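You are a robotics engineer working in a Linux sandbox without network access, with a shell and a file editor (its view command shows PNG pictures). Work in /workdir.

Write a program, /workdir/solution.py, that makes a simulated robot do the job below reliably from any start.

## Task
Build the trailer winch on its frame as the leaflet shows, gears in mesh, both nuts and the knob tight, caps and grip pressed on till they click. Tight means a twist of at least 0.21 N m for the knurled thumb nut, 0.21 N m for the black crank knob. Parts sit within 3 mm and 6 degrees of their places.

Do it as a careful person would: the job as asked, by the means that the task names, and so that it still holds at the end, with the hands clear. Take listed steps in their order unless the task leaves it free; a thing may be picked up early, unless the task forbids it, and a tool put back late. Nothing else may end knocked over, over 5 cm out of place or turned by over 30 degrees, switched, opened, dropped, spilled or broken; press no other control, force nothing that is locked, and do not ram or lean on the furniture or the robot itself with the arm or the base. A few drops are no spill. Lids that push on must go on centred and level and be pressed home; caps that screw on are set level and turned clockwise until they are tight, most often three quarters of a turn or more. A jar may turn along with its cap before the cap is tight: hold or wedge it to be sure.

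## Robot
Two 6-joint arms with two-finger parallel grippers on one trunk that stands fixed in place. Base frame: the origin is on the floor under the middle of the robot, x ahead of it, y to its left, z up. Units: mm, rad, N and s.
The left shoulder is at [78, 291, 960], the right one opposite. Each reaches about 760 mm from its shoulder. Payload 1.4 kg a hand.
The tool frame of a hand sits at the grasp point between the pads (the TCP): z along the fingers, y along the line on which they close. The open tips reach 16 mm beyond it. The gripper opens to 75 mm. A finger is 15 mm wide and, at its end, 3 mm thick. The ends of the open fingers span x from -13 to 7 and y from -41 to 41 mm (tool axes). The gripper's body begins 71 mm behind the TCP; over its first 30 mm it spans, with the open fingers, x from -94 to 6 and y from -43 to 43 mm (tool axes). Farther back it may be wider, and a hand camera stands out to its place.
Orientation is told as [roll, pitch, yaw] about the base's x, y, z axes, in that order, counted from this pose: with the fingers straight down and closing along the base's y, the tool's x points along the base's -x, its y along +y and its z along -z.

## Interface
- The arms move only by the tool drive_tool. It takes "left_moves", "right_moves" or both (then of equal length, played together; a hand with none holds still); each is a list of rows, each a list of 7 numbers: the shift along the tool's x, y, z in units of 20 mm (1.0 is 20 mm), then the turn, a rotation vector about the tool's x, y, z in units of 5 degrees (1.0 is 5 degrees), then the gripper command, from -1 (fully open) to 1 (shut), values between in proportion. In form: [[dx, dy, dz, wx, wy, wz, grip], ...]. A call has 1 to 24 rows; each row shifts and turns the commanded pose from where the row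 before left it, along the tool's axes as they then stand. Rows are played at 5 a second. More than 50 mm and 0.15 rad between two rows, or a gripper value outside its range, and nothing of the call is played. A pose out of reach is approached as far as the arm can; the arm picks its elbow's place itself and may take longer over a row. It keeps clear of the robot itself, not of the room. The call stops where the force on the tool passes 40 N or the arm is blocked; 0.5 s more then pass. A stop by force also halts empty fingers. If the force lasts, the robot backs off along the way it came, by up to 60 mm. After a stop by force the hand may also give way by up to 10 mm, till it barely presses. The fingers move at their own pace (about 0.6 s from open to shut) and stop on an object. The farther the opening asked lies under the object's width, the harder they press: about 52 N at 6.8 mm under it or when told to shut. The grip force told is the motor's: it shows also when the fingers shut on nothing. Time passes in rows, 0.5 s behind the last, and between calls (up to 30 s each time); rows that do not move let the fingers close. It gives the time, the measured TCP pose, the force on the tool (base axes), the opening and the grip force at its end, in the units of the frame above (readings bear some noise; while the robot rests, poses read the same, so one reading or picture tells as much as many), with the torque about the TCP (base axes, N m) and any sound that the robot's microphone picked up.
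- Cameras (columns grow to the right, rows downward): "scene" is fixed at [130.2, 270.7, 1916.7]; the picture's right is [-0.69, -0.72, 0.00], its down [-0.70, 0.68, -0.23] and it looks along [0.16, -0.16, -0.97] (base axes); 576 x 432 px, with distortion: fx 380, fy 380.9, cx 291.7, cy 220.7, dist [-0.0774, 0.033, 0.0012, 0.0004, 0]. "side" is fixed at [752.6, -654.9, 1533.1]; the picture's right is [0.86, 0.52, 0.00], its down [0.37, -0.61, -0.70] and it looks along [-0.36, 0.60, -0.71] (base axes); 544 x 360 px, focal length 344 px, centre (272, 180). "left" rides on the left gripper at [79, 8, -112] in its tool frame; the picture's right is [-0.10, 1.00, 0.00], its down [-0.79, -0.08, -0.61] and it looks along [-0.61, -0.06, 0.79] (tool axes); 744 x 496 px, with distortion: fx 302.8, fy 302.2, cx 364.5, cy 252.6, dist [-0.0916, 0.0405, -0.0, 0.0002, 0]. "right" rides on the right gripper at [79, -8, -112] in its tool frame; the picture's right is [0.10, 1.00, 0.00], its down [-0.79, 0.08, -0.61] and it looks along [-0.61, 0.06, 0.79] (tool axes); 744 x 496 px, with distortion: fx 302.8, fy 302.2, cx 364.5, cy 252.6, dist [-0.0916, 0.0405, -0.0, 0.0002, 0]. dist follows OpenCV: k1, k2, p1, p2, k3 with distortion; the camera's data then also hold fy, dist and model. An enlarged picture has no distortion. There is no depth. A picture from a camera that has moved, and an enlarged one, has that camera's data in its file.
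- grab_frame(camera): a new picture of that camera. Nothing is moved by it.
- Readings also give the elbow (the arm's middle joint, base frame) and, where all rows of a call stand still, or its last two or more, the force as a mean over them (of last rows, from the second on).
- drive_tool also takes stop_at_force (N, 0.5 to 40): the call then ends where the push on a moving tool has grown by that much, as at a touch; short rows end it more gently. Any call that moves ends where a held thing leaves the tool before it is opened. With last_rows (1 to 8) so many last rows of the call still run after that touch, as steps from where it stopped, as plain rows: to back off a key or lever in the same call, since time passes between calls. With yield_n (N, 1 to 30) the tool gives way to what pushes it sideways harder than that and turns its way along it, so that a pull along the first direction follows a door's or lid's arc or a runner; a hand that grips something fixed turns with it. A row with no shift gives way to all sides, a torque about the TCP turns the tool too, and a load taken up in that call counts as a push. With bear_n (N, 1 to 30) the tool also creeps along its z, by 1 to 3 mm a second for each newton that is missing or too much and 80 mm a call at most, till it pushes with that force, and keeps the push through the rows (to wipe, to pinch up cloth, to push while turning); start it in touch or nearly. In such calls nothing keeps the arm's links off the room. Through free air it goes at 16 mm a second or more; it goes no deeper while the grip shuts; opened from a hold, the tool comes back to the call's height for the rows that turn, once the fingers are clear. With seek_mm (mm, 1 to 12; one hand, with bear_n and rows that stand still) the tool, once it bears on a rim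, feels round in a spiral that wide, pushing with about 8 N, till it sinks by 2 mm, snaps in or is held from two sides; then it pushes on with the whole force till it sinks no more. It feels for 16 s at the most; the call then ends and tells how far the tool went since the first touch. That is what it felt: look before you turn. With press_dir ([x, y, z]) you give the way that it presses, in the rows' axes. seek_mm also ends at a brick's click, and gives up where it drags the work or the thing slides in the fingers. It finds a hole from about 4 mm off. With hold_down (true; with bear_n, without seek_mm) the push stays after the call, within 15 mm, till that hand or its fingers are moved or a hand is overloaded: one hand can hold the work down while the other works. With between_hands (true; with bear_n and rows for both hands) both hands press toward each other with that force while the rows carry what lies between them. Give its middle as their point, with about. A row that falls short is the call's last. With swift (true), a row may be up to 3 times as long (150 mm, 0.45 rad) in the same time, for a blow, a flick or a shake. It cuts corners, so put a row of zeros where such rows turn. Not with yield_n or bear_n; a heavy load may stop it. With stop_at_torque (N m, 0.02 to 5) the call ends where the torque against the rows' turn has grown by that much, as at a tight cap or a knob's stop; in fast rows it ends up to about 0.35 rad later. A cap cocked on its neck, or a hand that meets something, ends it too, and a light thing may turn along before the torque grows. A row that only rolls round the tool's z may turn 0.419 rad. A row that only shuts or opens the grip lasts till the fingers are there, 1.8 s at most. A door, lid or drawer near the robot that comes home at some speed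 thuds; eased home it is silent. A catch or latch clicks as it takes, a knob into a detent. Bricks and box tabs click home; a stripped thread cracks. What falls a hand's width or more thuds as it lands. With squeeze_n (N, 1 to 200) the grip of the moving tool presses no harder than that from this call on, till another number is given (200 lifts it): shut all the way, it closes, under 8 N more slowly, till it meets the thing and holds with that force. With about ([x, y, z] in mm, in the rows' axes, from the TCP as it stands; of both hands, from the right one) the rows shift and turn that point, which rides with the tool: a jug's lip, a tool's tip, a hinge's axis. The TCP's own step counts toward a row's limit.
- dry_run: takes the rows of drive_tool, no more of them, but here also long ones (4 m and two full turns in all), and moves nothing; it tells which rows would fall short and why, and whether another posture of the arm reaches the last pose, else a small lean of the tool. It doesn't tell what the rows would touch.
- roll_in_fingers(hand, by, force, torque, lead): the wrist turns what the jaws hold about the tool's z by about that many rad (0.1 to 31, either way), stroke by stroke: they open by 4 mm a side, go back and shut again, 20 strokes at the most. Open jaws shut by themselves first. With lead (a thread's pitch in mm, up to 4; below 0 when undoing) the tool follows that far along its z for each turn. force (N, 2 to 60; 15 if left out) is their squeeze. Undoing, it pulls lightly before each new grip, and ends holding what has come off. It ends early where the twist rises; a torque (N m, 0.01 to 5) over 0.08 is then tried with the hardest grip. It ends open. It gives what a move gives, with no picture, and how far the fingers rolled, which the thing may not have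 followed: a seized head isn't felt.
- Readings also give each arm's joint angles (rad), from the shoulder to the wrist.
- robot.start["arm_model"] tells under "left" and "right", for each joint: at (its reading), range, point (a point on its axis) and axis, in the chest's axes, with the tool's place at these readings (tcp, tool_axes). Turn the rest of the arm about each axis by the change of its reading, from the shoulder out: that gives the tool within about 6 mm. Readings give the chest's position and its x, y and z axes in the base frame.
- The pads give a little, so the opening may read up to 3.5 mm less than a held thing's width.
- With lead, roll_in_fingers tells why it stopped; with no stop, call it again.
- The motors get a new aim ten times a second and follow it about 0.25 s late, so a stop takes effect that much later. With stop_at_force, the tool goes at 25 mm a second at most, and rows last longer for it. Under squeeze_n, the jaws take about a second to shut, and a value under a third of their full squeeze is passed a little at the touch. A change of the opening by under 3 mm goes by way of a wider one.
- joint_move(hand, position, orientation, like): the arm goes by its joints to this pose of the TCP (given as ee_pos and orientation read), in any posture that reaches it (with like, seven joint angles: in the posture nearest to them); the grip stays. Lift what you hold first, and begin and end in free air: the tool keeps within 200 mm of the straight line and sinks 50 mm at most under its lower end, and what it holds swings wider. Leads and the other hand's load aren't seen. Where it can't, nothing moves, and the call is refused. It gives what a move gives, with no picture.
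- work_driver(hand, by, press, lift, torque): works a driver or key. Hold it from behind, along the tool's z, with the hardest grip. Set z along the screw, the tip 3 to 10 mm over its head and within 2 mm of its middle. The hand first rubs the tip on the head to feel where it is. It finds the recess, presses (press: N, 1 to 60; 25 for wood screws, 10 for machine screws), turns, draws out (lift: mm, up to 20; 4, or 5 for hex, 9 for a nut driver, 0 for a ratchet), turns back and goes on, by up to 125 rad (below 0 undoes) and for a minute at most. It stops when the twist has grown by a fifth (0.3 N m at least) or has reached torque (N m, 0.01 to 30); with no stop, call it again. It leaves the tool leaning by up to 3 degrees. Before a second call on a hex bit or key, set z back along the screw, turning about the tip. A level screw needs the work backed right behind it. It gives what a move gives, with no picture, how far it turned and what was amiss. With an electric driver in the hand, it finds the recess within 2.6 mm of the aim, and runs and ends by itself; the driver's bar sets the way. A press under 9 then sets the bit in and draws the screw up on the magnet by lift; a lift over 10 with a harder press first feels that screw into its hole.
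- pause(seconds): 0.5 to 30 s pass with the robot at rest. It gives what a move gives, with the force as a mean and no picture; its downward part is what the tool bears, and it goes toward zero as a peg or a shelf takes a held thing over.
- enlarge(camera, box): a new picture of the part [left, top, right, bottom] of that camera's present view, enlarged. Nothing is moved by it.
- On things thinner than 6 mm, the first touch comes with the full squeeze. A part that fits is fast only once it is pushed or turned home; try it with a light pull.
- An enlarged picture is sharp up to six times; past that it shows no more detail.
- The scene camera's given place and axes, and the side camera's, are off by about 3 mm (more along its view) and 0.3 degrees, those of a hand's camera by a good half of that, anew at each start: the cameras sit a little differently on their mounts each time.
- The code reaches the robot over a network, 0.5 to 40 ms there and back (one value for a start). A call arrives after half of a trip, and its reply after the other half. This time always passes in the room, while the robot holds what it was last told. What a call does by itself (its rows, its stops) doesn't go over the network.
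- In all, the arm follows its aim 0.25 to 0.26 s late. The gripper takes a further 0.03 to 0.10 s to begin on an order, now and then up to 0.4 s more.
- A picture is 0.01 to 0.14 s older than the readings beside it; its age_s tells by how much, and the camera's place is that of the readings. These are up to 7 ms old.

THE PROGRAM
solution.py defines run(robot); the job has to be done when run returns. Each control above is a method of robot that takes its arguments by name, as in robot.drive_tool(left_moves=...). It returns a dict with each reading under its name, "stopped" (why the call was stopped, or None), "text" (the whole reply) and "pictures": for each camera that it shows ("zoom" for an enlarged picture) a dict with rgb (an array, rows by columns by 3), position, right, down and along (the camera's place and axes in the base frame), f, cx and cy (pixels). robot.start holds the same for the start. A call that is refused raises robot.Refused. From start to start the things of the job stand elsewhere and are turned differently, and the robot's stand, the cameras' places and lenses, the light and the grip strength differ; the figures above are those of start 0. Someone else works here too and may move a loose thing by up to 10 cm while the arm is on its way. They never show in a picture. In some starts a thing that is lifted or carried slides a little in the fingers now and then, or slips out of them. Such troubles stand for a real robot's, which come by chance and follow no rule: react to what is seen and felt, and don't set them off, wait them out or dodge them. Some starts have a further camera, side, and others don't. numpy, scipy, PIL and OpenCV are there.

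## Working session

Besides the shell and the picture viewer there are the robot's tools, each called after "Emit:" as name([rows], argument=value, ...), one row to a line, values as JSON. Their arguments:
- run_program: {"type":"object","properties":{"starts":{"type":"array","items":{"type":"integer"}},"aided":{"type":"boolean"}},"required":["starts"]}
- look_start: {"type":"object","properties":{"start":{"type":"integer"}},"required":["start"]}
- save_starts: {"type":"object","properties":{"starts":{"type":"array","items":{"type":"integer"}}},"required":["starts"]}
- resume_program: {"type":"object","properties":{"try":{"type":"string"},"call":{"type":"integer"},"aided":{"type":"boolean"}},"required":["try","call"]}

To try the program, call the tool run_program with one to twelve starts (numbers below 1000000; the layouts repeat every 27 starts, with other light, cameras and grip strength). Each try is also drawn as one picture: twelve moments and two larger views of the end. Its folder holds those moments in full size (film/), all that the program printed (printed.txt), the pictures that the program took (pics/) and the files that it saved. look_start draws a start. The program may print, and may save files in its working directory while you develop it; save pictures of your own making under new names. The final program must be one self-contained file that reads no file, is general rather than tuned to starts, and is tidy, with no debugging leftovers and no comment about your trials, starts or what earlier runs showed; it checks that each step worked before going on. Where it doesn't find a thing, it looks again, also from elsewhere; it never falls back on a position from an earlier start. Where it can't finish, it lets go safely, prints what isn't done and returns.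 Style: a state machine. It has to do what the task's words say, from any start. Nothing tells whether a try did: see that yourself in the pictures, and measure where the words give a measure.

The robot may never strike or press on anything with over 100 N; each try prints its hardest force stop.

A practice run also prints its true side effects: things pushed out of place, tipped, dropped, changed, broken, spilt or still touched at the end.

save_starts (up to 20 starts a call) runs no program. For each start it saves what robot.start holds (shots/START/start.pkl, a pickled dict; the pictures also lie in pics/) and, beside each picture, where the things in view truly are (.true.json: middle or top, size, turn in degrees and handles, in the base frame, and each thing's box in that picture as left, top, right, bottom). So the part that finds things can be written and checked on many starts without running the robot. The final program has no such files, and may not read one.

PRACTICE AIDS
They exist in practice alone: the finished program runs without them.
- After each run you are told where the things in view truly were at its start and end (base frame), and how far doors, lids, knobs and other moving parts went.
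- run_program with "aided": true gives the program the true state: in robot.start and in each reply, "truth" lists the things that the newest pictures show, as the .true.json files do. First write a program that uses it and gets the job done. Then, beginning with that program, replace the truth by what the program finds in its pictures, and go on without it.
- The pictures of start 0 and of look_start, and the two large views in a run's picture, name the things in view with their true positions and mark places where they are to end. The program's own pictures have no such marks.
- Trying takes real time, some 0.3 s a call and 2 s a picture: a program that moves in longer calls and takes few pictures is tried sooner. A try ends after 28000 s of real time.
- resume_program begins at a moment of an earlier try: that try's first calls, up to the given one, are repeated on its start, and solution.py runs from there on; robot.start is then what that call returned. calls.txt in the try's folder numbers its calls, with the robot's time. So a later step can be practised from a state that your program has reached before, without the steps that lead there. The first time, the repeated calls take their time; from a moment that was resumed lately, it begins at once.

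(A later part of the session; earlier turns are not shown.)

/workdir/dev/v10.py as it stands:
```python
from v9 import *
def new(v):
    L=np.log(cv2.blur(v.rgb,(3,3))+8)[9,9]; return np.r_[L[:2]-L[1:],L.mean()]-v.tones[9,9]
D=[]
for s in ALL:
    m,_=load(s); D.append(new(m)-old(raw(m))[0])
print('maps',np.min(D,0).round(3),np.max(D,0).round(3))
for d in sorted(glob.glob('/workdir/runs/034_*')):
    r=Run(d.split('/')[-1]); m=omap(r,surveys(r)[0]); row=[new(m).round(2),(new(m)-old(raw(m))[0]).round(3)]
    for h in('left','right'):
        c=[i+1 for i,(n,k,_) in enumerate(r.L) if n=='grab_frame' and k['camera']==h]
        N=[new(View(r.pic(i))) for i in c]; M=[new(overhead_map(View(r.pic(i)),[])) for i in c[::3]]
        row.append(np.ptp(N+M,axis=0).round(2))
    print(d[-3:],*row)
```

```bash
cd /workdir; cat src/k_steps.py src/l_skills.py; sed -i 's/^from v9 import \*/from v9 import *\nfrom q1 import omap,surveys/' dev/v10.py; cd dev; (python3 v10.py > /tmp/v10.txt 2>&1 &)
```

```text
from j_plans import *


# ------------------------------------------------------------- the leaflet

@dataclass(frozen=True)
class Step:
    kind: str
    guide: str          # the thing whose pin or hole it goes on
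    at: tuple           # that pin's place on the guide
    seat: float         # the height of the part's foot on the guide when it is home
    mouth: float        # and where it first meets the pin
    fix: str = ""       # how it is made fast
    drop_cost: float = 0.02
    ledges: tuple = ()  # further heights at which it may catch

    @property
    def depth(self):
        return self.mouth - self.seat

    @property
    def gates(self):
        """The heights over the seat at which the part has to be in line, from the top down."""
        return sorted((height - self.seat for height in (self.mouth, *self.ledges)), reverse=True)


STEPS = (
    Step("washer", "frame", AXLE, 0, 83.5),
    Step("drum", "frame", AXLE, 1.5, 83.5, drop_cost=0.2),
    Step("cheek", "frame", AXLE, 53.5, 83.5),
    Step("washer", "frame", AXLE, 65.5, 83.5),
    Step("shaft", "frame", BEARING, -15.4, 0, drop_cost=1),
    Step("ring", "shaft", (0, 0), 26, 130, drop_cost=0.05, ledges=(110,)),
    Step("pawl", "frame", PAWL_POST, 12, 29.6, drop_cost=0.2),
    Step("yellow cap", "frame", PAWL_POST, 22, 29.6, "press", 1),
    Step("tube", "frame", LEFT_STUD, 0, 84.7),
    Step("tube", "frame", RIGHT_STUD, 0, 84.7),
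    Step("plate", "frame", (0, 0), 70, 84.7, drop_cost=0.5, ledges=(114.6,)),
    Step("bush", "shaft", (0, 0), 85.7, 130, drop_cost=0.1, ledges=(110,)),
    Step("nut", "frame", LEFT_STUD, 74, 84.7, "screw", 0.3),
    Step("nut", "frame", RIGHT_STUD, 74, 84.7, "screw", 0.3),
    Step("blue cap", "frame", AXLE, 74, 83.5, "press", 0.3),
    Step("crank", "shaft", (0, 0), 110, 130, drop_cost=0.5),
    Step("knob", "shaft", (0, 0), 120, 130, "screw", 0.3),
    Step("grip", "crank", CRANK_PIN, 10, 50, "press", 1),
)
PAWL_YAW = 2.5 * DEG


def seat_of(scene, step, yaw=0.0):
    return scene.one(step.guide).pose @ upright(*step.at, step.seat, yaw)


def meshing_yaw(scene):
    """A turn of the shaft on the frame at which its teeth fall between the drum's."""
    drum = yaw_of(inv(scene.one("frame").pose) @ scene.one("drum").pose)
    return wrap(-4 * drum, 36 * DEG)


def seat_yaws(scene, step):
    """The turns on its guide in which the part may sit, and what speaks against each."""
    if step.kind == "shaft":
        yaws = meshing_yaw(scene) + np.arange(0, 360, 36) * DEG
        return yaws, 3 * np.abs(wrap(yaws, 60 * DEG))
    if step.kind == "crank":
        shaft = yaw_of(inv(scene.one("frame").pose) @ scene.one("shaft").pose)
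        return [wrap(shaft, 60 * DEG) - shaft], 0.0
    fixed = {"pawl": [PAWL_YAW], "plate": [0.0], "ring": np.arange(0, 360, 60) * DEG}
    return fixed.get(step.kind, np.arange(0, 360, 15) * DEG), 0.0


def nearest_seat(scene, step, place):
    """The turn of the seat that suits a part which is about to come down in that pose."""
    yaws, costs = seat_yaws(scene, step)
    return yaws[np.argmin(costs + 4 * np.abs(wrap(np.subtract(yaws, yaw_of(inv(seat_of(scene, step)) @ place)))))]


def plan_step(scene, step, thing, shunned=(), in_place=False):
    if thing.fallen and thing.kind not in RODS:
        return plan_righting(scene, thing, seat_of(scene, step), shunned)
    yaws, costs = ([nearest_seat(scene, step, thing.pose)], 0.0) if in_place else seat_yaws(scene, step)
    return plan_move(scene, thing, step, [seat_of(scene, step, yaw) for yaw in yaws], costs, shunned)
from k_steps import *

# ------------------------------------------------------------------ skills

SQUEEZE = 30
MOST_GIVE = 88.0    # a tool that stays much farther behind its command counts as blocked
# How the shaft and the crank may lean and turn when they are touched.
PLAY = {"shaft": spread(0.2, 0.2, 0.1, 0.012, 0.012, 0.08), "crank": spread(0.5, 0.5, 0.5, 0.02, 0.05, 0.05)}


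def slid(thing):
    """How far a held thing may have slid and rolled between the pads."""
    carry = adjoint(inv(thing.local) @ pose((0, 0, 10)))
    return carry @ spread(2.5, 0.5, 2.5, 0.03, 0.08, 0.03) @ carry.T + spread(0, 0, 0, 0, 0, 0.06)


def headroom(scene, thing, place):
    """How far above that place the thing is clear of all that stands close by."""
    outline = apply(place, part_skin(thing.kind))[::4] * (1, 1, 0)
    outline = np.vstack([outline, np.c_[circle(25, place[:2, 3])[::8], np.zeros(12)]])
    things = neighbours(scene, place[:3, 3], thing, scene.leaflet)
    for height in range(160, 0, -10):
        if clearance(outline + UP * (place[2, 3] + height), things) < 12:
            return height + 10
    return 10


def reach_over(scene, arm, tool, height):
    """Brings the tool above that pose, with the way down to it free."""
    goal = arm.reach(raised(tool, height), EASY_ELBOW)
    travel(scene, arm, goal, np.linspace(goal, arm.reach(tool), 4))


def watch(scene, arm, thing, extra, any_turn=False):
    if not scene.look_at(arm, thing, extra, any_turn) and not scene.look_at(arm, thing, 5 * extra):
        raise Lost(f"the {thing.kind} is not in sight")


def close_on(scene, thing, grasp, extra):
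    """Grips the thing where it stands."""
    arm = grasp.arm
    arm.opening = grasp.opening
    goal = thing.pose @ grasp.tool
    reach_over(scene, arm, goal, max(corners_of(thing)[:, 2].max() - goal[2, 3] + 38, 30))
    watch(scene, arm, thing, extra)
    arm.slide(raised(thing.pose @ grasp.tool, 5))
    watch(scene, arm, thing, extra / 4)
    goal = thing.pose @ grasp.tool
    arm.settle(goal, above=5, within=1.3)
    arm.sink(arm.at[2] - goal[2, 3])
    note("  take err", apply(inv(goal), arm.at))
    arm.grip(0, SQUEEZE)
    note("  width", arm.width, "of", grasp.hold.width, apply(inv(goal), arm.at))
    if abs(arm.width + 1 - grasp.hold.width) > 4.5:
        raise Lost(f"the fingers missed the {thing.kind}")


def stand_clear(scene, arm, thing):
    """Has the arm leave room for the thing to be lifted."""
    make_way(scene, arm, np.vstack([part_balls(thing, raised(thing.pose, height)) for height in (0, 40, 80)]))


def take(scene, thing, grasp):
    arm = grasp.arm
    stand_clear(scene, arm.partner, thing)
    close_on(scene, thing, grasp, standing_doubt(thing, 3, 1))
    height = 25 if thing.carrier is None else headroom(scene, thing, thing.pose)
    attach(scene, arm, thing, grasp.tool)
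    arm.slide(raised(arm.pose, height), 6)
    watch(scene, arm, thing, slid(thing))


def attach(scene, arm, thing, tool):
    """Notes that the pads have centred the thing between them and carry it."""
    tracker = scene.tracker
    tracker.hand_over(thing, arm)
    between_pads, carry = thing.pose @ tool, adjoint(tool)
    tracker.loosen(thing, carry @ spread(0.5, 2, 0.5, 0.02, 0.015, 0.02) @ carry.T)
    tracker.measure(tracker.slopes(thing, arm, between_pads)[1:2],
                    -apply(inv(arm.pose), between_pads[:3, 3])[1:2], spread(0.4))
    arm.held, arm.held_width = thing, arm.width
    arm.load = WEIGHTS.get(thing.kind, 0.2), apply(thing.local, thing.shape.middle)


def let_go(scene, arm, carrier, spare=10.0):
    arm.unload(carrier)
    arm.aim = arm.q
    arm.grip(arm.width + spare)


def set_down(scene, arm, place):
    thing = arm.held
    reach_over(scene, arm, place @ inv(thing.local), 25)
    scene.look_around(arm)
    scene.look_at(arm, thing, slid(thing))
    goal = place @ inv(thing.local)
    arm.slide(raised(goal, 5))
    arm.sink(arm.at[2] - goal[2, 3] + 1)
    let_go(scene, arm, None, ELBOW_ROOM)
    thing.local = pose((*thing.at[:2], place[2, 3]), rz(yaw_of(thing.pose @ inv(place))) @ place[:3, :3])
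    scene.tracker.enter(thing, standing_doubt(thing, 1.5))
    one_finger_under = abs(arm.pose[2, 1]) > 0.6
    if one_finger_under:
        arm.slide(drawn_back(arm.pose), 4)
    arm.slide(raised(arm.pose, np.ptp(corners_of(thing)[:, 2]) + 15))


def drag(scene, thing, arm, tool, shift):
    """Hooks the thing with shut fingers and draws it along the bench."""
    planned, tip = thing.at.copy(), hook_of(tool[:3, :3])
    arm.opening, arm.squeeze = 0, SQUEEZE
    reach_over(scene, arm, tool, 30)
    watch(scene, arm, thing, standing_doubt(thing, 3, 1))
    arm.slide(shifted(tool, thing.at - planned + 8 * UP))
    scene.look_at(arm, thing)
    tool = shifted(tool, thing.at - planned)
    arm.settle(tool, tip, above=6, within=1.5)
    arm.sink(arm.at[2] - tool[2, 3] + 1, 5)
    with arm.bearing(3, tip):
        arm.play([arm.reach(tool)] * 2)
        note("  bearing", apply(arm.pose, tip) - apply(tool, tip), arm.force)
        arm.follow([arm.reach(shifted(tool, part)) for part in np.linspace(0, shift, int(norm(shift) / 5) + 2)])
    note("  dragged", apply(arm.pose, tip) - apply(shifted(tool, shift), tip), arm.force)
    arm.play([arm.q] * 2)
    arm.slide(shifted(arm.pose, 35 * UP + 20 * unit(shift)))
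    thing.local = shifted(thing.local, shift)
    scene.tracker.loosen(thing, standing_doubt(thing, 4))
    watch(scene, arm, thing, standing_doubt(thing, 6), any_turn=True)


def take_by_rim(scene, thing, grasp, pinch):
    """Pinches the rim of a fallen disc, and lifts it."""
    arm, planned = grasp.arm, thing.at.copy()
    arm.opening = PINCH_OPENING
    stand_clear(scene, arm.partner, thing)
    reach_over(scene, arm, drawn_back(pinch), 40)
    watch(scene, arm, thing, standing_doubt(thing, 3, 1))
    pinch = shifted(pinch, thing.at - planned)
    arm.slide(drawn_back(pinch))
    arm.settle(drawn_back(pinch), within=1.5)
    arm.slide(pinch, 4)
    note("  pinch", arm.at - pinch[:3, 3], arm.force)
    arm.grip(0)
    note("  pinched", arm.at - pinch[:3, 3], arm.force, arm.width)
    if arm.width > 10:
        raise Lost(f"the fingers missed the {thing.kind}")
    thing.local = arm.pose @ inv(grasp.tool)
    attach(scene, arm, thing, grasp.tool)
    arm.slide(raised(arm.pose, 50), 6)


def back_off(scene, arm):
    """After a mishap: opens a hand that carries nothing, and raises the hand clear."""
    arm.aim = arm.q
    with contextlib.suppress(Stopped, Lost):
        if arm.held:
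            arm.grip(0, arm.squeeze)
    with contextlib.suppress(Stopped, Lost):
        if not arm.held:
            arm.grip(arm.opening or arm.width + 14)
    if arm.at[2] < 930:
        path = arm.line(raised(arm.pose, min(960 - arm.at[2], 110 if arm.held else 60)), 10)
        with contextlib.suppress(Stopped, Lost):
            arm.follow(path)


def push_till_click(arm, tool, point, forces):
    """Pushes a point of the tool down toward that pose, harder and harder; tells whether something clicked."""
    clicks, goal = arm.clicks, arm.reach(raised(tool, -1))
    give = norm(jacobian(chain(goal), chain(goal)[-1, :3, 3])[:3] @ arm.give(goal, 1, point))
    with contextlib.suppress(Stopped):
        for force in np.minimum(forces, MOST_GIVE / give):
            with arm.bearing(force, point):
                arm.play([goal] * 3)
            note("  push", force, arm.clicks - clicks, arm.at - tool[:3, 3], arm.force)
            if arm.clicks > clicks or arm.at[2] < tool[2, 3] - 6:
                break
    arm.play([arm.q] * 2)
    return arm.clicks > clicks


class Fitting:
    """Puts the part in one hand on its pin while the other hand's camera looks on."""

    def __init__(self, scene, arm, step, tool):
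        self.scene, self.arm, self.step, self.thing = scene, arm, step, arm.held
        self.helper, self.guide = arm.partner, scene.one(step.guide)
        self.wobbly = scene.one("crank") if step.kind == "knob" else self.guide
        self.yaw = nearest_seat(scene, step, tool @ self.thing.local)
        self.clicks = arm.clicks
        self.over = max(headroom(scene, self.thing, self.place(0)), step.depth + 15)

    def place(self, height):
        return seat_of(self.scene, self.step, self.yaw) @ pose(UP * height)

    def tool(self, height):
        return self.place(height) @ inv(self.thing.local)

    @property
    def height(self):
        return apply(inv(self.place(0)), self.thing.at)[2]

    @property
    def aside(self):
        return norm(apply(inv(self.place(0)), self.thing.at)[:2])

    @property
    def threaded(self):
        return self.height < self.step.depth - 7 and self.aside < 8

    @property
    def clicked(self):
        return self.arm.clicks > self.clicks

    def approach(self):
        scene, arm = self.scene, self.arm
        reach_over(scene, arm, self.tool(0), self.over)
        mouth = self.tool(self.step.depth + 4)
        radius = min(self.thing.shape.bounds[1, 1], 14)
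        points = apply(self.place(self.step.depth),
                       [(*p, z) for r, z in ((4, -3), (radius, 5), (radius, 14)) for p in circle(r)[::9]])
        keep_off = swept(arm, [arm.reach(self.tool(h)) for h in (0, self.over / 2, self.over + 20)])
        screens = [t for t in scene.things if t not in (self.thing, self.guide)] + arm.gripper(mouth)
        path = vantage(scene, self.helper, points, screens, keep_off, (mouth @ arm.mount)[:3, 3])
        self.helper.opening = FULL_OPENING
        if path:
            self.helper.follow(path)
        elif self.helper.width < FULL_OPENING - 5:
            self.helper.grip(FULL_OPENING)

    def look(self, *arms):
        """Sees the part and the top of its pin in the same pictures."""
        scene, seen = self.scene, set()
        for arm in arms:
            pin = apply(self.place(min(self.step.depth, self.height)), list(itertools.product((-12, 12), (-12, 12), (-25, 5))))
            view = scene.picture(arm, np.vstack([pin, corners_of(self.thing)]))
            extras = {scene.one("frame"): None, self.guide: None,
                      self.wobbly: PLAY.get(self.wobbly.kind), self.thing: slid(self.thing)}
            seen |= {thing for thing, extra in extras.items() if scene.sight(view, thing, extra) > ENOUGH}
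            show(scene.aimed(view), [self.thing, self.guide])  # DEV
        note("  off", step_of(inv(self.place(self.step.depth)) @ self.thing.pose) * (1, 1, 1, 57.3, 57.3, 57.3), "sd",
             np.sqrt(np.diag(scene.tracker.expect(scene.tracker.slopes(self.thing, self.guide, self.thing.pose))))[:3])
        if self.thing not in seen:
            watch(scene, self.arm, self.thing, 3 * slid(self.thing))
        if self.guide not in seen and self.guide.kind == "crank":
            watch(scene, arms[0], self.guide, 4 * PLAY["crank"])

    def line_up(self):
        arm, depth = self.arm, self.step.depth
        self.look(arm)
        if self.step.gates[0] > depth:
            arm.slide(self.tool(self.step.gates[0] + 8))
            arm.settle(self.tool(self.step.gates[0]), self.thing.local[:3, 3], above=6, within=1.5)
        arm.slide(self.tool(depth + 7))
        for _ in range(3):
            before = self.thing.local
            self.look(self.helper, arm)
            arm.settle(self.tool(depth - 1), self.thing.local[:3, 3], above=6)
            if distance_between(before, self.thing.local, 50) < 3:
                break

    def report(self, tag):  # DEV
        note("  " + tag, step_of(inv(self.place(0)) @ self.thing.pose) * (1, 1, 1, 57.3, 57.3, 57.3),  # DEV
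             self.arm.force, self.arm.width)  # DEV

    def enter(self):
        """Sinks onto the top of the pin; tells whether the part has caught it."""
        arm, depth = self.arm, self.step.depth
        self.report("lined up")  # DEV
        arm.sink(self.height - depth + 5.5, 3)
        self.report("sunk")  # DEV
        if self.height > depth - 3 or self.step.fix == "screw":
            with arm.bearing(1.2 if self.guide.kind == "crank" else 3, self.thing.local[:3, 3]):
                arm.shiver(arm.reach(self.tool(self.height - 1)), 6)
            self.report("nudged")  # DEV
        if self.height < depth - 4 and self.aside < 2.5 and not self.step.fix:
            return True
        self.look(self.helper, arm)
        return self.aside < (1.8 if self.height > depth - 3 else 3.0)

    def stir(self, radius, twist):
        """Leans on the part and stirs it, so that it finds its way down."""
        arm, path, low = self.arm, [], self.place(self.height - 8)
        for angle in np.arange(13) * np.pi / 3:
            stir = upright(*polar(radius * min(1, 0.5 + angle / 8), angle), 0, twist * np.sin(angle / 2))
            path.append(arm.reach(low @ stir @ inv(self.thing.local)))
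        arm.follow([*path, arm.reach(low @ inv(self.thing.local))])

    def lower(self, height, slack):
        """Goes down to that height over the seat; tells whether it got within the slack of it."""
        twist = 4 * DEG if self.thing.kind in ("shaft", "crank", "ring") else 0.0
        self.arm.slide(self.tool(height - 1.5), 7)
        self.report("lowered")  # DEV
        for radius in (0, 1.5, 3.0):
            if self.height < height + slack:
                break
            if radius:
                self.stir(radius, twist * radius)
            if self.height > height + 8:
                self.arm.slide(self.tool(max(height, self.height - 25)), 7)
            self.arm.shiver(self.arm.reach(self.tool(max(height - 3, self.height - 12))), 6)
            self.report("wiggled")  # DEV
        return self.height < height + slack and self.aside < 4.5

    def drop(self):
        """How far above its seat the part has to be let go."""
        things = neighbours(self.scene, self.place(0)[:3, 3], self.thing)
        return min(drop_height(self.tool(0), self.arm.width, things, self.step.depth)[0], self.step.depth - 6)

    def ease(self):
        """Lifts a part that has caught on its way down, and brings it in line again."""
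        height = self.height + 5
        self.arm.slide(self.tool(height), 5)
        self.look(self.helper, self.arm)
        self.arm.shiver(self.arm.reach(self.tool(height)))

    def work_down(self, height, slack):
        for _ in range(2):
            if self.lower(height, slack):
                return True
            if not self.threaded:
                return False
            self.ease()
        return self.lower(height, slack)

    def go_home(self):
        """Takes the part down as far as the gripper can follow it; tells whether it may be let go."""
        depth = self.step.depth
        if self.step.fix == "screw":
            return self.height < depth - 1.5
        for gate in self.step.gates:
            if self.drop() + 20 < gate < self.height + 12 and not self.work_down(gate - 12, 7):
                return self.threaded
        if self.step.fix == "press":
            if not self.work_down(0, min(depth - 2, 8)):
                return False
            if not self.clicked:
                push_till_click(self.arm, self.tool(0), self.thing.local[:3, 3], (5, 10, 15, 20))
            return True
        if self.thing.kind == "ring" and self.height > 60:
            self.arm.slide(self.tool(max(self.drop(), 50)), 7)
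            self.scene.look_at(self.helper, self.guide, PLAY["shaft"])
            self.look(self.arm)
        drop = self.drop()
        note("  drop", drop)
        return self.work_down(drop, min(3 + drop, 7)) or self.threaded

    def release(self):
        let_go(self.scene, self.arm, self.guide)
        self.arm.slide(raised(self.arm.pose, max(self.over - self.height, 25)))

    def check(self):
        """Looks where the part has come to rest; tells whether it is on its pin."""
        scene, thing = self.scene, self.thing
        fell = np.clip(self.height, 0, 25)
        yaw = yaw_of(inv(self.guide.pose) @ thing.pose)
        thing.carrier, thing.local = self.guide, upright(*self.step.at, self.step.seat, yaw)
        scene.tracker.enter(thing, spread(0.4, 0.4, 0.7, 0.01, 0.01, 0.03))
        extra = spread(0.3, 0.3, 3 + fell / 2.5, 0.03, 0.03, 0.1)
        seen = [scene.look_at(arm, thing, extra, thing.kind == "drum") for arm in (self.arm, self.helper)]
        self.report("CHECK " + thing.kind + str(seen))  # DEV
        if any(seen):
            return True
        poses = [thing.pose @ pose(UP * height) for height in np.arange(0, self.step.gates[0] + 4, 6)]
        scene.tracker.loosen(thing, spread(1, 1, 2, 0.02, 0.02, 0.1))
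        view = scene.picture(self.helper, np.vstack([corners_of(Thing(thing.kind, place)) for place in poses]))
        scene.find_among(view, thing, poses)
        return scene.sight(view, thing, extra) > 1.5 * ENOUGH
```

```bash
cd /workdir; cat src/f_tracker.py src/h_scene.py; cat /tmp/v10.txt
```

```text
from e_survey import *


# ----------------------------------------------------------------- tracker

class Tracker:
    """One Kalman filter over the arms' errors, the cameras' mounts and the things' poses.

    Each of these has a pose, a carrier that it rides on, slopes() and correct(step).
    """

    def __init__(self):
        self.slots = {}
        self.doubt = np.zeros((0, 0))

    def enter(self, node, doubt):
        """Starts on something new, or afresh on something known."""
        if node not in self.slots:
            self.slots[node] = np.arange(len(doubt)) + len(self.doubt)
            self.doubt = block_diag(self.doubt, doubt)
        self.fade(self.slots[node], 0.0, doubt)

    def fade(self, slot, kept, doubt):
        self.doubt[slot] *= kept
        self.doubt[:, slot] *= kept
        self.doubt[np.ix_(slot, slot)] += doubt

    def loosen(self, node, doubt):
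        self.fade(self.slots[node], 1.0, doubt)

    def slopes(self, node, seen_from, pivot):
        """How the node moves against the other one with each unknown, in the pivot's axes."""
        out = np.zeros((6, len(self.doubt)))
        for link, sign in ((node, 1), (seen_from, -1)):
            while link is not None:
                out[:, self.slots[link]] += sign * link.slopes()
                link = link.carrier
        return adjoint(inv(pivot)) @ out

    def expect(self, slopes):
        return slopes @ self.doubt @ slopes.T

    def accept(self, slopes, step, before, after):
        """Takes in that a quantity is off by that step, its doubt falling from before to after."""
        gain = np.linalg.solve(before, slopes @ self.doubt).T
        self.doubt = self.doubt - gain @ (before - after) @ gain.T
        self.doubt = (self.doubt + self.doubt.T) / 2
        change = gain @ step
        for node, slot in self.slots.items():
            node.correct(change[slot])

    def measure(self, slopes, surprise, noise):
        before = self.expect(slopes) + noise / 2
        gain = before @ np.linalg.inv(before + noise / 2)
        self.accept(slopes, gain @ surprise, before, before - gain @ before)

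    def hand_over(self, thing, carrier, place=None):
        """From now on the thing rides on that carrier, where it is or at a new place."""
        place = thing.pose if place is None else place
        change = np.eye(len(self.doubt))
        change[self.slots[thing]] = self.slopes(thing, carrier, place)
        self.doubt = change @ self.doubt @ change.T
        thing.local = place if carrier is None else inv(carrier.pose) @ place
        thing.carrier = carrier
from g_arm import *

# ------------------------------------------------------------------- scene

FOOT_HEIGHTS = {"frame": FRAME_HEIGHT, "plate": 14.0, "washer": 19.0, "shaft": 4.0}
PAIRS = ("washer", "nut", "tube")
FINEST = 4.5    # pixels to a mm; finer pictures show more than the shapes know of
ENOUGH = 0.2    # the support from which a thing counts as seen


def spins_of(kind):
    """Turns about a thing's axis, of which one is near to whichever it has."""
    period = PERIODS.get(kind, DEG)
    yaws = np.linspace(0, period, int(period / (12 * DEG)) + 1, endpoint=False)
    return [pose(axes=rz(yaw)) for yaw in wrap(yaws, period)]


def rests_of(thing):
    """All poses in which a loose thing may rest where it is."""
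    heading = bearing(thing.pose[:, 2] if thing.fallen and not thing.upended else thing.pose[:, 0])
    for axes in (np.eye(3), *FALLS[thing.kind]):
        on_side = abs(axes[2, 2]) < 0.9
        yaws = np.arange(0, 360, 15 if thing.shape.size < 50 else 180) * DEG - bearing(axes[:, 2]) if on_side else [0]
        spins = [np.eye(4)] if on_side and thing.kind in ("crank", "pawl") else spins_of(thing.kind)
        for yaw, spin in itertools.product(yaws, spins):
            yield upright(*thing.middle[:2], thing.floor, heading + yaw) @ resting(thing.kind, axes @ spin[:3, :3])


def corners_of(thing):
    return apply(thing.pose, list(itertools.product(*thing.shape.bounds.T)))


def sight_floor(view, points):
    """A pivot on the line of sight to these points, and the errors that one picture leaves there."""
    centre = points.mean(0)
    sight = centre - view.camera[:3, 3]
    across = unit(np.cross(view.camera[:3, 1], sight))
    pivot = pose(centre, np.c_[across, np.cross(unit(sight), across), unit(sight)])
    size = np.sqrt(np.mean(norm(points - centre) ** 2))
    error = np.hypot(0.12, 0.25 * norm(sight) / view.focal[0])
    return pivot, spread(1, 1, 0.7 * norm(sight) / size, 1.5 / size, 1.5 / size, 1 / size) * error ** 2


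class Scene:
    """What is known of the bench and the arms, and the looking that keeps it true."""

    def __init__(self, robot):
        self.robot = robot
        self.tracker = Tracker()
        self.arms = [Arm(robot, hand, self.tracker) for hand in SIDES]
        self.arms[1].partner, self.arms[0].partner = self.arms
        self.things = []
        self.leaflet = self.corners = None

    def all(self, *kinds):
        return [thing for thing in self.things if thing.kind in kinds]

    def one(self, kind):
        return self.all(kind)[0]

    def add(self, thing, doubt):
        self.things.append(thing)
        self.tracker.enter(thing, doubt)

    def obstacles(self, *left_out):
        fixed = [self.leaflet, Thing("trunk", np.eye(4))]
        return [thing for thing in self.things + fixed if thing and thing not in left_out]

    def screens(self):
        """All that may hide something from a camera."""
        return self.things + [piece for arm in self.arms for piece in arm.gripper()]

    # -- the camera overhead

    def overhead(self):
        whole = View(self.robot.grab_frame(camera="scene")["pictures"]["scene"])
        ground = np.mgrid[200:841:20, -560:801:20, 740:801:60].reshape(3, -1).T
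        at = whole.pixels(ground)
        at, size = at[whole.inside(at, 0)], whole.size // 4
        low, tiles = np.floor(at.min(0)), []
        for cell in np.unique((at - low) // (size - 4), axis=0):
            corner = np.clip(low + cell * (size - 4) - 2, 0, whole.size - size)
            tiles.append(self.enlarge("scene", np.r_[corner, corner + size]))
        return overhead_map(whole, tiles)

    def enlarge(self, camera, box):
        reply = self.robot.enlarge(camera=camera, box=[int(edge) for edge in box])
        return View(reply["pictures"]["zoom"])

    def lacking(self, kind):
        return 1 + (kind in PAIRS) - len(self.all(kind))

    def floor_for(self, kind):
        return self.corners + UP * FOOT_HEIGHTS.get(kind, 0)

    def survey(self, sought):
        """Finds all that is not built in; of the sought kind, it keeps only what it sees."""
        view = self.overhead()
        self.corners, self.leaflet = find_bench(view)
        loose = [t for t in self.things if t.kind != "frame" and (not t.carrier or t.carrier in self.all("block"))]
        free = beside(view, [t for t in (*self.things, self.leaflet) if t not in loose])
        self.things = [t for t in self.things if t not in loose or t.kind != sought]
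        for kind in MARKS:
            known = [thing for thing in self.all(kind) if thing in loose]
            wanted = self.lacking(kind) + len(known)
            if not wanted or kind == sought and kind in FALLS:
                continue
            for new in likeliest(find(view, kind, free, self.floor_for(kind)), wanted):
                cover(view, free, new)
                if known and (not self.lacking(kind) or min(norm(old.at - new.at) for old in known) < 10):
                    self.renew(known, new)
                else:
                    self.add(new, standing_doubt(new, 1.5))
        if self.lacking("frame"):
            raise Lost("the frame is not in sight")
        for _ in range(self.lacking(sought)):
            self.seek(view, sought)
        self.add_holders()

    def renew(self, known, new):
        """Moves the nearest of the known things to where the new one was found."""
        thing = min(known, key=lambda old: norm(old.at - new.at))
        known.remove(thing)
        thing.local, thing.doubtful = new.local, thing.doubtful or norm(thing.at - new.at) > 6
        self.tracker.enter(thing, standing_doubt(thing, 1.5))

    def seek(self, view, kind):
        """Looks on a map for a thing of that kind: on the bench, on the frame, or fallen over."""
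        frame = self.one("frame")
        holders = [] if kind in FALLS else self.all("stand", "rack")
        bench = beside(view, [t for t in (*self.things, self.leaflet) if t not in holders])
        deck = beside(view, [t for t in self.things if t is not frame])
        for mark in view.pixels(apply(frame.pose, [(*at, 0) for at in (BEARING, *SCREWS)])):
            cv2.circle(deck, np.rint(mark).astype(int), 7, 0, -1)
        found = (find(view, kind, bench, self.floor_for(kind))
                 + find(view, kind, deck, apply(frame.pose, np.c_[rounded(250, 114), np.zeros(4)]))
                 + find_fallen(view, kind, bench & cv2.erode(mask_of(view, self.corners), None, iterations=8)))
        for thing in likeliest(found, 1):
            thing.doubtful = True
            self.add(thing, standing_doubt(thing, 2.0))

    def add_holders(self):
        """Adds what follows from the things found: the holders, and the shaft in its block."""
        washers = [washer.at for washer in self.all("washer") if not washer.carrier]
        if self.lacking("stand") and len(washers) == 2:
            stand = Thing("stand", upright(*np.mean(washers, 0)[:2], BENCH_Z, bearing(np.subtract(*washers))))
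            self.add(stand, standing_doubt(stand, 1.5))
        if self.lacking("rack") and self.all("plate"):
            rack = Thing("rack", raised(self.one("plate").pose, -FOOT_HEIGHTS["plate"]))
            self.add(rack, standing_doubt(rack, 2.0))
        if self.lacking("shaft") and self.all("block"):
            shaft = Thing("shaft", pose(UP * FOOT_HEIGHTS["shaft"]), self.one("block"), doubtful=True)
            self.add(shaft, spread(0.4, 0.4, 0.3, 0.01, 0.01, 0.01))

    # -- the cameras on the hands

    def picture(self, arm, points=None):
        """A hand's picture, enlarged round these points; and its camera's pose on the eye."""
        view, lens = None, arm.lens
        arm.rest()
        arm.partner.rest()
        if points is not None:
            at = lens.lens(apply(inv(arm.eye.pose @ arm.mount), points)).clip(0, lens.size)
            half = lens.size * np.clip(((np.ptp(at, axis=0) + 16) / lens.size).max(), 1 / 6, 1) / 2
            middle = np.clip((at.min(0) + at.max(0)) / 2, half, lens.size - half)
            if half[0] < 0.35 * lens.size[0]:
                view = self.enlarge(arm.hand, np.r_[middle - half, middle + half])
        view = view or View(self.robot.grab_frame(camera=arm.hand)["pictures"][arm.hand])
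        arm.observe(view.camera @ inv(arm.mount))
        view.eye, view.mount = arm.eye, arm.mount
        if points is not None:
            view.shrink(FINEST * norm(np.mean(points, 0) - self.aimed(view).camera[:3, 3]) / view.focal[0])
        view.screens = [t for t in self.screens() if t.kind != "palm" or norm(t.at - arm.at) > 1]
        return self.aimed(view)

    @staticmethod
    def aimed(view):
        view.camera = view.eye.pose @ view.mount
        return view

    def match(self, view, things, extra=None):
        """Fits the things, as one body, to the picture. Gives the support and what to accept."""
        points, ways, _ = self.aimed(view).edges_of(things, view.screens)
        if len(points) < 12:
            return 0.0, None
        pivot, floor = sight_floor(view, points)
        slopes = np.mean([self.tracker.slopes(thing, view.eye, pivot) for thing in things], 0)
        doubt = self.tracker.expect(slopes) + floor * len(things)
        if extra is not None:
            carry = adjoint(inv(pivot) @ things[0].pose)
            doubt = doubt + carry @ extra @ carry.T
        fit = align(view, points, ways, pivot, doubt, search(view, points, ways, pivot, doubt))
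        oddness = fit.step @ np.linalg.solve(doubt, fit.step)
        note("   fit", [t.kind for t in things][:2], len(points), "sup %.2f odd %.1f" % (fit.support, oddness),
             fit.step * (1, 1, 1, 57.3, 57.3, 57.3), "wide" if extra is not None else "")
        return fit.support - 0.002 * oddness * max(1, 120 / len(points)), (slopes, fit.step, doubt, fit.spread)

    def sight(self, view, thing, extra=None):
        """Updates on the thing if it shows; `extra` is how far it may have moved unnoticed."""
        support, finding = self.match(view, [thing])
        if extra is not None:
            wider, other = self.match(view, [thing], extra)
            if wider > max(ENOUGH, 1.12 * support + 0.02):
                self.tracker.loosen(thing, extra)
                self.tracker.accept(*other)
                self.tracker.loosen(thing, extra / 16)
                support, finding = self.match(view, [thing])
        if support > ENOUGH:
            self.tracker.accept(*finding)
        return support

    def find_among(self, view, thing, poses):
        """Moves the thing's model to that one of these poses which fits the picture best."""
        def support(place):
            self.tracker.hand_over(thing, thing.carrier, place)
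            return self.match(view, [thing])[0]

        self.tracker.hand_over(thing, thing.carrier, max(poses, key=support))

    def find_turn(self, view, thing):
        """Finds how the thing is turned about its axis."""
        if thing.kind in PERIODS:
            spins = spins_of(thing.kind)
            self.tracker.loosen(thing, spread(0, 0, 0, 0, 0, PERIODS[thing.kind] / len(spins) / 3))
            self.find_among(view, thing, thing.pose @ spins)

    def find_rest(self, arm, thing):
        """Finds which way up and which way round a loose thing lies."""
        view = self.picture(arm, thing.middle + np.vstack([np.eye(3), -np.eye(3)]) * (thing.shape.size / 2 + 10))

        def evidence(place):
            thing.local = place
            self.tracker.enter(thing, standing_doubt(thing, 2.5) + spread(0, 0, 0, 0, 0, 2 / thing.shape.size))
            return max(self.match(view, [thing])[0] - ENOUGH, 0) * len(view.edges_of([thing], view.screens)[0])

        places = [thing.pose, *rests_of(thing)]
        with quiet(): table = [(round(evidence(p)), round(lean_of(p) / DEG), round(bearing(p[:, 2]) / DEG)) for p in places]  # DEV
        note("  RESTS", thing.kind, sorted({t[1:]: t for t in sorted(table)}.values())[:-6:-1], "first", table[0])  # DEV
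        places = [places[np.argmax([t[0] for t in table])]]  # DEV
        evidence(max(places, key=evidence))

    def look_at(self, arm, thing, extra=None, any_turn=False):
        view = self.picture(arm, corners_of(thing))
        if any_turn:
            self.find_turn(view, thing)
        support = self.sight(view, thing, extra)
        show(self.aimed(view), [thing])  # DEV
        return support > ENOUGH

    def look_around(self, arm, together=False):
        """Takes the arm's bearings from all that stands in its wide view."""
        view = self.picture(arm)
        standing = [t for t in self.things if t.carrier is None and t.kind not in ("rack", "shaft")]
        if together:
            support, finding = self.match(view, standing)
            if support > 0.5 * ENOUGH:
                self.tracker.accept(*finding)
        owner = self.aimed(view).edges_of(standing, view.screens)[2]
        counts = np.bincount(owner, minlength=len(standing))
        supports = {standing[i]: self.sight(view, standing[i]) for i in np.argsort(-counts) if counts[i] > 30}
        show(self.aimed(view), standing)  # DEV
        return supports

    def look_at_fingers(self, arm):
        """Learns how the camera sits on its hand."""
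        fingers = arm.gripper()[:2]
        edges = [(apply(f.pose, f.shape.rims[:, 0]), f.shape.rims[:, 1] @ f.pose[:3, :3].T) for f in fingers]
        points, ways = (np.vstack(part) for part in zip(*edges))
        view = self.picture(arm, points)
        pivot, floor = sight_floor(view, points)
        slopes = self.tracker.slopes(arm, arm.eye, pivot)
        doubt = self.tracker.expect(slopes) + floor
        fit = align(view, points, ways, pivot, doubt, search(view, points, ways, pivot, doubt))
        note("fingers", arm.hand, fit.support, fit.step)
        if fit.support > ENOUGH:
            self.tracker.accept(slopes, fit.step, doubt, fit.spread)
```

```bash
cd /workdir; cat src/g_arm.py
```

```text
from f_tracker import *

# -------------------------------------------------------------------- arms
# The six joints: swing, shoulder, elbow, wrist pitch, wrist yaw, roll.

SIDES = {"left": 1, "right": -1}
LINKS = np.array([264.0, 252.24, 74.0])
ELBOW_KINK = 0.24017
WRIST_TO_TCP = np.array([44.0, 0.0, 166.3])
JOINT_AXES = np.array([(0, 0, 1), (0, 1, 0), (0, 1, 0), (0, 1, 0), (-1, 0, 0), (0, 0, 1)], float)
JOINT_LOW = np.array([-2.0, -0.9, 0.5, -1.49, -1.49, -2.015])
JOINT_HIGH = np.array([2.0, 2.015, 2.7, 1.49, 1.49, 2.015])
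EASY_ELBOW = 0.66
# Each link's mass in kg, and where it lies from the link's joint.
MASSES = ((1.2, (0, 0, 132)), (1.0, (0, 0, 126)), (0.45, (0, 0, 37)), (0.4, (0, 0, 20)),
          (0.6, (0, 0, 80)))
STIFFNESS = np.array([80, 80, 80, 10, 10, 10]) * 1e3    # N mm to a rad
FRICTION = np.array([7, 16, 13, 12, 12, 8]) * 1e-3       # as dead bands
FULL_OPENING = 75.0
SURE_ROWS = 120    # after so many rows the robot's own sum of them may have drifted from ours
NO_FORCE = (0.0, (0, 0, 0))    # an upward force that the tool exerts, and the point where it does
# An arm's errors: joint offsets, bending under weight, shift and lean of its foot, link lengths,
# and what is left at the tool in the present posture.
OFFSETS, BENDING, FOOT, LENGTHS, REST = np.split(np.arange(24), [6, 10, 15, 18])
REST_DOUBT = spread(0.4, 0.4, 0.4, 0.002, 0.002, 0.002)
ARM_DOUBT = block_diag(spread(0.6, 0.8, 1.0, 3.5, 2.8, 3.0) * DEG ** 2,
                       spread(0.3, 2, 3, 6) * 1e-6, spread(20, 12, 7, 0.014, 0.014),
                       spread(1, 1, 1), REST_DOUBT)


def chain(q, links=LINKS):
    """The poses of the six joints and of the tool, from the arm's foot."""
    frames = [pose(axes=rz(q[0]))]
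    for shift, axes in (((20, 0, 0), ry(q[1])), ((0, 0, links[0]), ry(q[2] - ELBOW_KINK)),
                        ((0, 0, links[1]), ry(q[3] + ELBOW_KINK)), ((0, 0, links[2]), rx(-q[4])),
                        (0, rz(q[5])), (WRIST_TO_TCP, None)):
        frames.append(frames[-1] @ pose(shift, axes))
    return np.array(frames)


def joints_for(tool, links=LINKS):
    """The joint angles for a tool pose from the foot; the elbow is overbent if out of reach."""
    wrist = apply(tool, -WRIST_TO_TCP)
    swing = bearing(wrist)
    axes = rz(-swing) @ tool[:3, :3]
    pitch, yaw = np.arctan2(axes[0, 2], axes[2, 2]) % (2 * np.pi), np.arcsin(axes[1, 2].clip(-1, 1))
    roll = bearing((rx(yaw) @ ry(-pitch) @ axes)[:, 0])
    out = np.hypot(*wrist[:2]) - 20 - links[2] * np.sin(pitch)
    up = wrist[2] - links[2] * np.cos(pitch)
    cosine = (out ** 2 + up ** 2 - links[0] ** 2 - links[1] ** 2) / (2 * links[0] * links[1])
    bend = np.arccos(np.clip(cosine, -1, 1))
    shoulder = np.arctan2(out, up) - np.arctan2(np.sin(bend), links[0] / links[1] + np.cos(bend))
    elbow = bend + ELBOW_KINK
    return np.array([swing, shoulder, elbow, pitch - shoulder - elbow, yaw, roll])


def jacobian(frames, point):
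    axes = np.einsum("nij,nj->ni", frames[:6, :3, :3], JOINT_AXES)
    return np.hstack([np.cross(axes, point - frames[:6, :3, 3]), axes]).T


def weight_torques(frames):
    """What the arm's own weight puts on each joint, in N m."""
    axes = np.einsum("nij,nj->ni", frames[:6, :3, :3], JOINT_AXES)
    torques = np.zeros(6)
    for link, (mass, centre) in enumerate(MASSES, 1):
        lever = apply(frames[link], centre) - frames[:6, :3, 3]
        moment = lever[:, 0] * axes[:, 1] - lever[:, 1] * axes[:, 0]
        torques[:link + 1] += 9.81e-3 * mass * moment[:link + 1]
    return torques


def leeway(q):
    """How far the joints are from their limits."""
    return min((q - JOINT_LOW).min(), (JOINT_HIGH - q).min())


def tool_axes(heading, tilt):
    """Fingers that close level and lean from straight down toward the heading."""
    return rz(heading) @ ry(-tilt) @ FINGERS_DOWN


class Stopped(Exception):
    """The arm has run into something."""


class Lost(Exception):
    """A part is not where it was believed to be."""


class Arm:
    def __init__(self, robot, hand, tracker):
        self.robot, self.hand, self.tracker = robot, hand, tracker
        self.side = SIDES[hand]
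        self.foot = pose((60, 300 * self.side, 960))
        self.carrier = self.held = self.partner = None
        self.errors = np.zeros(len(ARM_DOUBT))
        self.errors[[1, *BENDING]] = -0.01, 0.0011, 0.0, 0.008, 0.01
        self.sag = np.zeros(6)
        self.load = self.push = NO_FORCE
        self.opening, self.squeeze = FULL_OPENING, 200
        self.q, self.clicks, self.held_width = None, 0, 0.0
        self.moving, self.rows_played = False, 0
        self.read(robot.start)
        self.command, self.aim = self.reading, self.q
        self.eye = Thing("camera", np.eye(4), self)
        self.lens = View(robot.start["pictures"][hand])
        self.mount = inv(self.reading) @ self.lens.camera
        tracker.enter(self, ARM_DOUBT)
        tracker.enter(self.eye, spread(1.7, 1.7, 1.7, 0.003, 0.003, 0.003))
        tracker.measure(tracker.slopes(self, None, pose(self.at))[:3],
                        self.reading[:3, 3] - self.at, spread(10, 10, 8))

    # -- where it is

    def read(self, reply):
        self.width = reply[f"{self.hand}_grip_width"]
        self.posture = reply[f"{self.hand}_joint angles"]
        self.force = np.array(reply[f"{self.hand}_contact_force"])
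        self.torque = np.array(reply[f"{self.hand}_torque"])
        roll, pitch, yaw = reply[f"{self.hand}_orientation"]
        self.observe(pose(reply[f"{self.hand}_ee_pos"], rz(yaw) @ ry(pitch) @ rx(roll) @ FINGERS_DOWN))

    def observe(self, reading):
        self.reading = reading
        q = joints_for(inv(self.foot) @ reading)
        if self.q is not None:
            kept = np.exp(-norm(q - self.q) / 0.5)
            outward = np.r_[unit(apply(inv(reading), self.foot[:3, 3])), 0, 0, 0]
            stretch = outward * 7 * np.exp(-5 * (min(q[2], self.elbow(self.frames(q)[-1])) - ELBOW_KINK) ** 2)
            self.errors[REST] *= kept
            self.tracker.fade(self.tracker.slots[self][REST], kept,
                              (1 - kept ** 2) * (REST_DOUBT + np.outer(stretch, stretch)))
        self.q, self._slopes = q, None
        self.correct(0)

    def correct(self, step):
        self.errors = self.errors + step
        self.pose = self.frames(self.q)[-1]
        self.at = self.pose[:3, 3]

    def gripper(self, tool=None, width=None):
        tool = self.pose if tool is None else tool
        half = (self.width if width is None else width) / 2
        return [Thing("finger", tool @ pose((0, half, 0))), Thing("thumb", tool @ pose((0, -half, 0))),
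                Thing("palm", tool)]

    def slopes(self):
        if self._slopes is None:
            probes = np.sqrt(ARM_DOUBT) * 1e-3
            self._slopes = np.stack([
                step_of(self.frames(self.q, self.errors + d)[-1] @ inv(self.pose)) / d.max()
                for d in probes], 1)
        return self._slopes

    def true_foot(self, errors):
        return self.foot @ nudge(np.r_[errors[FOOT], 0])

    @staticmethod
    def joint_errors(q, errors):
        return errors[OFFSETS] + np.r_[0, errors[BENDING], 0] * weight_torques(chain(q))

    def frames(self, q, errors=None):
        """Where the joints and the tool truly are when the joints read so."""
        errors = self.errors if errors is None else errors
        frames = self.true_foot(errors) @ chain(q + self.joint_errors(q, errors),
                                                LINKS + errors[LENGTHS])
        frames[-1] = frames[-1] @ nudge(errors[REST])
        return frames

    def elbow(self, tool):
        """How far the elbow is truly bent with the tool there. A stretched arm reads badly."""
        return joints_for(shifted(tool, -self.foot[:3, 3]))[2]

    def solve(self, tool, least_elbow=JOINT_LOW[2]):
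        """What the joints read with the tool truly there; None if it is out of reach."""
        q = joints_for(inv(self.true_foot(self.errors)) @ tool @ inv(nudge(self.errors[REST])),
                       LINKS + self.errors[LENGTHS])
        if leeway(q) < -0.15 or min(q[2], self.elbow(tool)) < least_elbow:
            return None
        q = q - self.joint_errors(q - self.errors[OFFSETS], self.errors)
        return q if leeway(q) > 0.01 else None

    def solve_near(self, tool, least_elbow=JOINT_LOW[2]):
        """The joints for that pose, drawn in toward the foot as far as is needed to reach it."""
        inward = unit((self.foot[:3, 3] - tool[:3, 3]) * (1, 1, 0))
        for distance in np.arange(0, 20) ** 2:
            q = self.solve(shifted(tool, inward * distance), least_elbow)
            if q is not None:
                return q
        return None

    def reach(self, tool, least_elbow=JOINT_LOW[2]):
        q = self.solve_near(tool, least_elbow)
        if q is None:
            raise Stopped("out of reach")
        return q

    # -- how it moves

    @staticmethod
    def give(q, force, point):
        """How far the joints yield when that point of the tool bears this force upward."""
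        frames = chain(q)
        return jacobian(frames, apply(frames[-1], point))[2] * force / STIFFNESS

    def command_for(self, q):
        """The pose to command, so that the soft joints rest at these angles under their load."""
        give = self.give(q, *self.load) + self.give(q, *self.push)
        return self.foot @ chain(np.clip(q - self.sag + give, JOINT_LOW, JOINT_HIGH))[-1]

    @contextlib.contextmanager
    def bearing(self, force, point):
        """Moves made meanwhile press that point of the tool down with this force."""
        self.push = -force, point
        try:
            yield
        finally:
            self.push = NO_FORCE

    def row(self, step=np.zeros(6)):
        return np.r_[step / np.repeat([20, 5 * DEG], 3), 1 - 2 * self.opening / FULL_OPENING].tolist()

    def rows_through(self, poses):
        return [self.row(step_of(inv(a) @ b)) for a, b in itertools.pairwise([self.command, *poses])]

    def commands(self, path):
        """A pose for each of these joint angles, and more between them where the step is long."""
        poses = [self.command]
        for before, q in itertools.pairwise([self.q, *path]):
            start, goal = poses[-1], self.command_for(q)
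            step = step_of(inv(start) @ goal)
            bending = abs(q[2] - before[2]) / max(0.05, 0.25 * (min(q[2], before[2]) - ELBOW_KINK))
            count = int(max(norm(step[:3]) / 49, norm(step[3:]) / 0.148, bending)) + 1
            poses += [between(start, goal, (k + 1) / count) for k in range(count)]
        return poses[1:]

    def allows(self, path):
        """Whether the robot itself finds that way free."""
        few = path[::-(len(path) // 24 + 1)][::-1]
        try:
            reply = self.robot.dry_run(**{f"{self.hand}_moves": self.rows_through(map(self.command_for, few))})
        except self.robot.Refused:
            return False
        return "short" not in reply["text"]

    def take_in(self, reply):
        """Notes what a call tells of both arms, and raises what has gone wrong."""
        stop = reply["stopped"] or "out of reach" * ("out of reach" in reply["text"])
        for arm in (self, self.partner):
            arm.read(reply)
            arm.clicks += "heard" in reply["text"] and "snap" in reply["text"].split("heard")[1]
            if reply["stopped"] or stop and arm is self:
                arm.command, arm.aim, arm.rows_played = arm.reading, arm.q, SURE_ROWS
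        for arm in (self, self.partner):
            if arm.held and arm.width < arm.held_width - 5:
                raise Lost(f"the {arm.unload(None).kind} has slipped out")
        if stop:
            raise Stopped(stop)

    def drive(self, rows, **options):
        reply = self.robot.drive_tool(**{f"{self.hand}_moves": rows}, squeeze_n=self.squeeze, **options)
        self.moving, self.rows_played = True, self.rows_played + len(rows)
        for row in rows:
            self.command = self.command @ nudge(row[:6] * np.repeat([20, 5 * DEG], 3))
        self.take_in(reply)

    def unload(self, carrier):
        """Notes that what the hand held now rests on that carrier."""
        thing, self.held, self.load = self.held, None, NO_FORCE
        self.tracker.hand_over(thing, carrier)
        return thing

    def anchor(self):
        """Makes the commanded pose exactly known again if it is in doubt; in free air only."""
        if self.rows_played >= SURE_ROWS:
            angles = Rotation.from_matrix(self.command[:3, :3] @ FINGERS_DOWN).as_euler("xyz")
            self.rows_played = 0
            with contextlib.suppress(self.robot.Refused):
                self.take_in(self.robot.joint_move(hand=self.hand, position=self.command[:3, 3].tolist(),
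                                                   orientation=angles.tolist(), like=self.posture))

    def play(self, path, **options):
        """Commands these joint angles."""
        rows = self.rows_through(self.commands(path))
        for first in range(0, len(rows), 24):
            self.drive(rows[first:first + 24], **options)
        self.aim = path[-1]

    def rest(self):
        """Waits until the arm stands still."""
        for _ in range(4 * self.moving):
            before = self.reading
            self.take_in(self.robot.pause(seconds=0.5))
            if distance_between(before, self.reading, 150) < 1.5:
                break
        self.moving = False

    def follow(self, path, **options):
        """Goes through these joint angles, each moving joint led by its dead band."""
        led, stuck, sense = [], self.q, np.zeros(6)
        for q in path:
            moving = np.abs(q - stuck) > 1.5e-3
            sense, stuck = np.where(moving, np.sign(q - stuck), sense), np.where(moving, q, stuck)
            led.append(q + 0.8 * FRICTION * sense)
        self.play([*led, led[-1]], **options)
        self.aim = self.q

    def line(self, goal, stride):
        """The joint angles along the tool's straight way to that pose."""
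        step = step_of(inv(self.pose) @ goal)
        count = int(max(norm(step[:3]) / stride, norm(step[3:]) / 0.1)) + 1
        path = [self.solve_near(between(self.pose, goal, (k + 1) / count)) for k in range(count)]
        return [q for q in path if q is not None] or [self.q]

    def slide(self, goal, stride=12.0):
        self.follow(self.line(goal, stride))

    def shiver(self, q, rows=10):
        """A dying shiver, after which friction leaves the joints nearly where they are told."""
        swing = FRICTION * (1, 1, -1, 1, 1, 1)
        self.play([q + swing * (-1) ** (k + 1) * size
                   for k, size in enumerate(np.linspace(1.7, 0.7, rows))] + [q])

    def settle(self, goal, point=(0, 0, 0), above=0.0, within=0.7):
        """Comes to rest in free air where sinking by `above` would bring the point to its goal."""
        q, place = self.reach(goal), apply(goal, point)
        way = jacobian(self.frames(q), place)[:3, 1]
        q[1] += above / way[2]
        for attempt in range(9):
            self.anchor()
            off = apply(self.pose, point) - place
            miss = norm(off - way * off[2] / way[2] if above else off)
            note("  settle", np.round((self.q - q) * 1e3, 1), "miss %.1f dz %.1f" % (miss, off[2] - above), np.round(self.sag * 1e3))
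            turn = norm(rotvec(inv(goal) @ self.pose))
            if max(miss, 0.3 * abs(off[2] - above), 40 * turn) < within * max(1, 0.35 * attempt):
                return
            if miss > 12 and attempt > 1:
                break
            self.shiver(q)
            self.sag = np.clip(0.95 * self.sag + 0.4 * np.clip(self.q - q, -0.015, 0.015), -0.025, 0.025)
        if miss > 2 + within:
            self.sag = np.zeros(6)
            raise Stopped("something is in the hand's way")

    def sink(self, depth, slack=1.0):
        """Lowers the tool by the shoulder alone, which keeps what settle has gained."""
        shoulder, level = np.eye(6)[1], self.at[2] - depth
        q = self.q - shoulder * depth / jacobian(self.frames(self.q), self.at)[2, 1]
        for lead in (0.8, 1.05, 1.3):
            self.play([q + shoulder * FRICTION * lead] * 2)
            note("  sink", round(depth, 1), "left %.1f" % (self.at[2] - level))
            if self.at[2] < level + slack:
                break
        self.aim = self.q

    def grip(self, opening, squeeze=200):
        rows = self.rows_through(self.commands([self.aim]))[-23:]
        self.opening, self.squeeze = np.clip(opening, 0, FULL_OPENING), squeeze
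        self.drive(rows + [self.row()])
```

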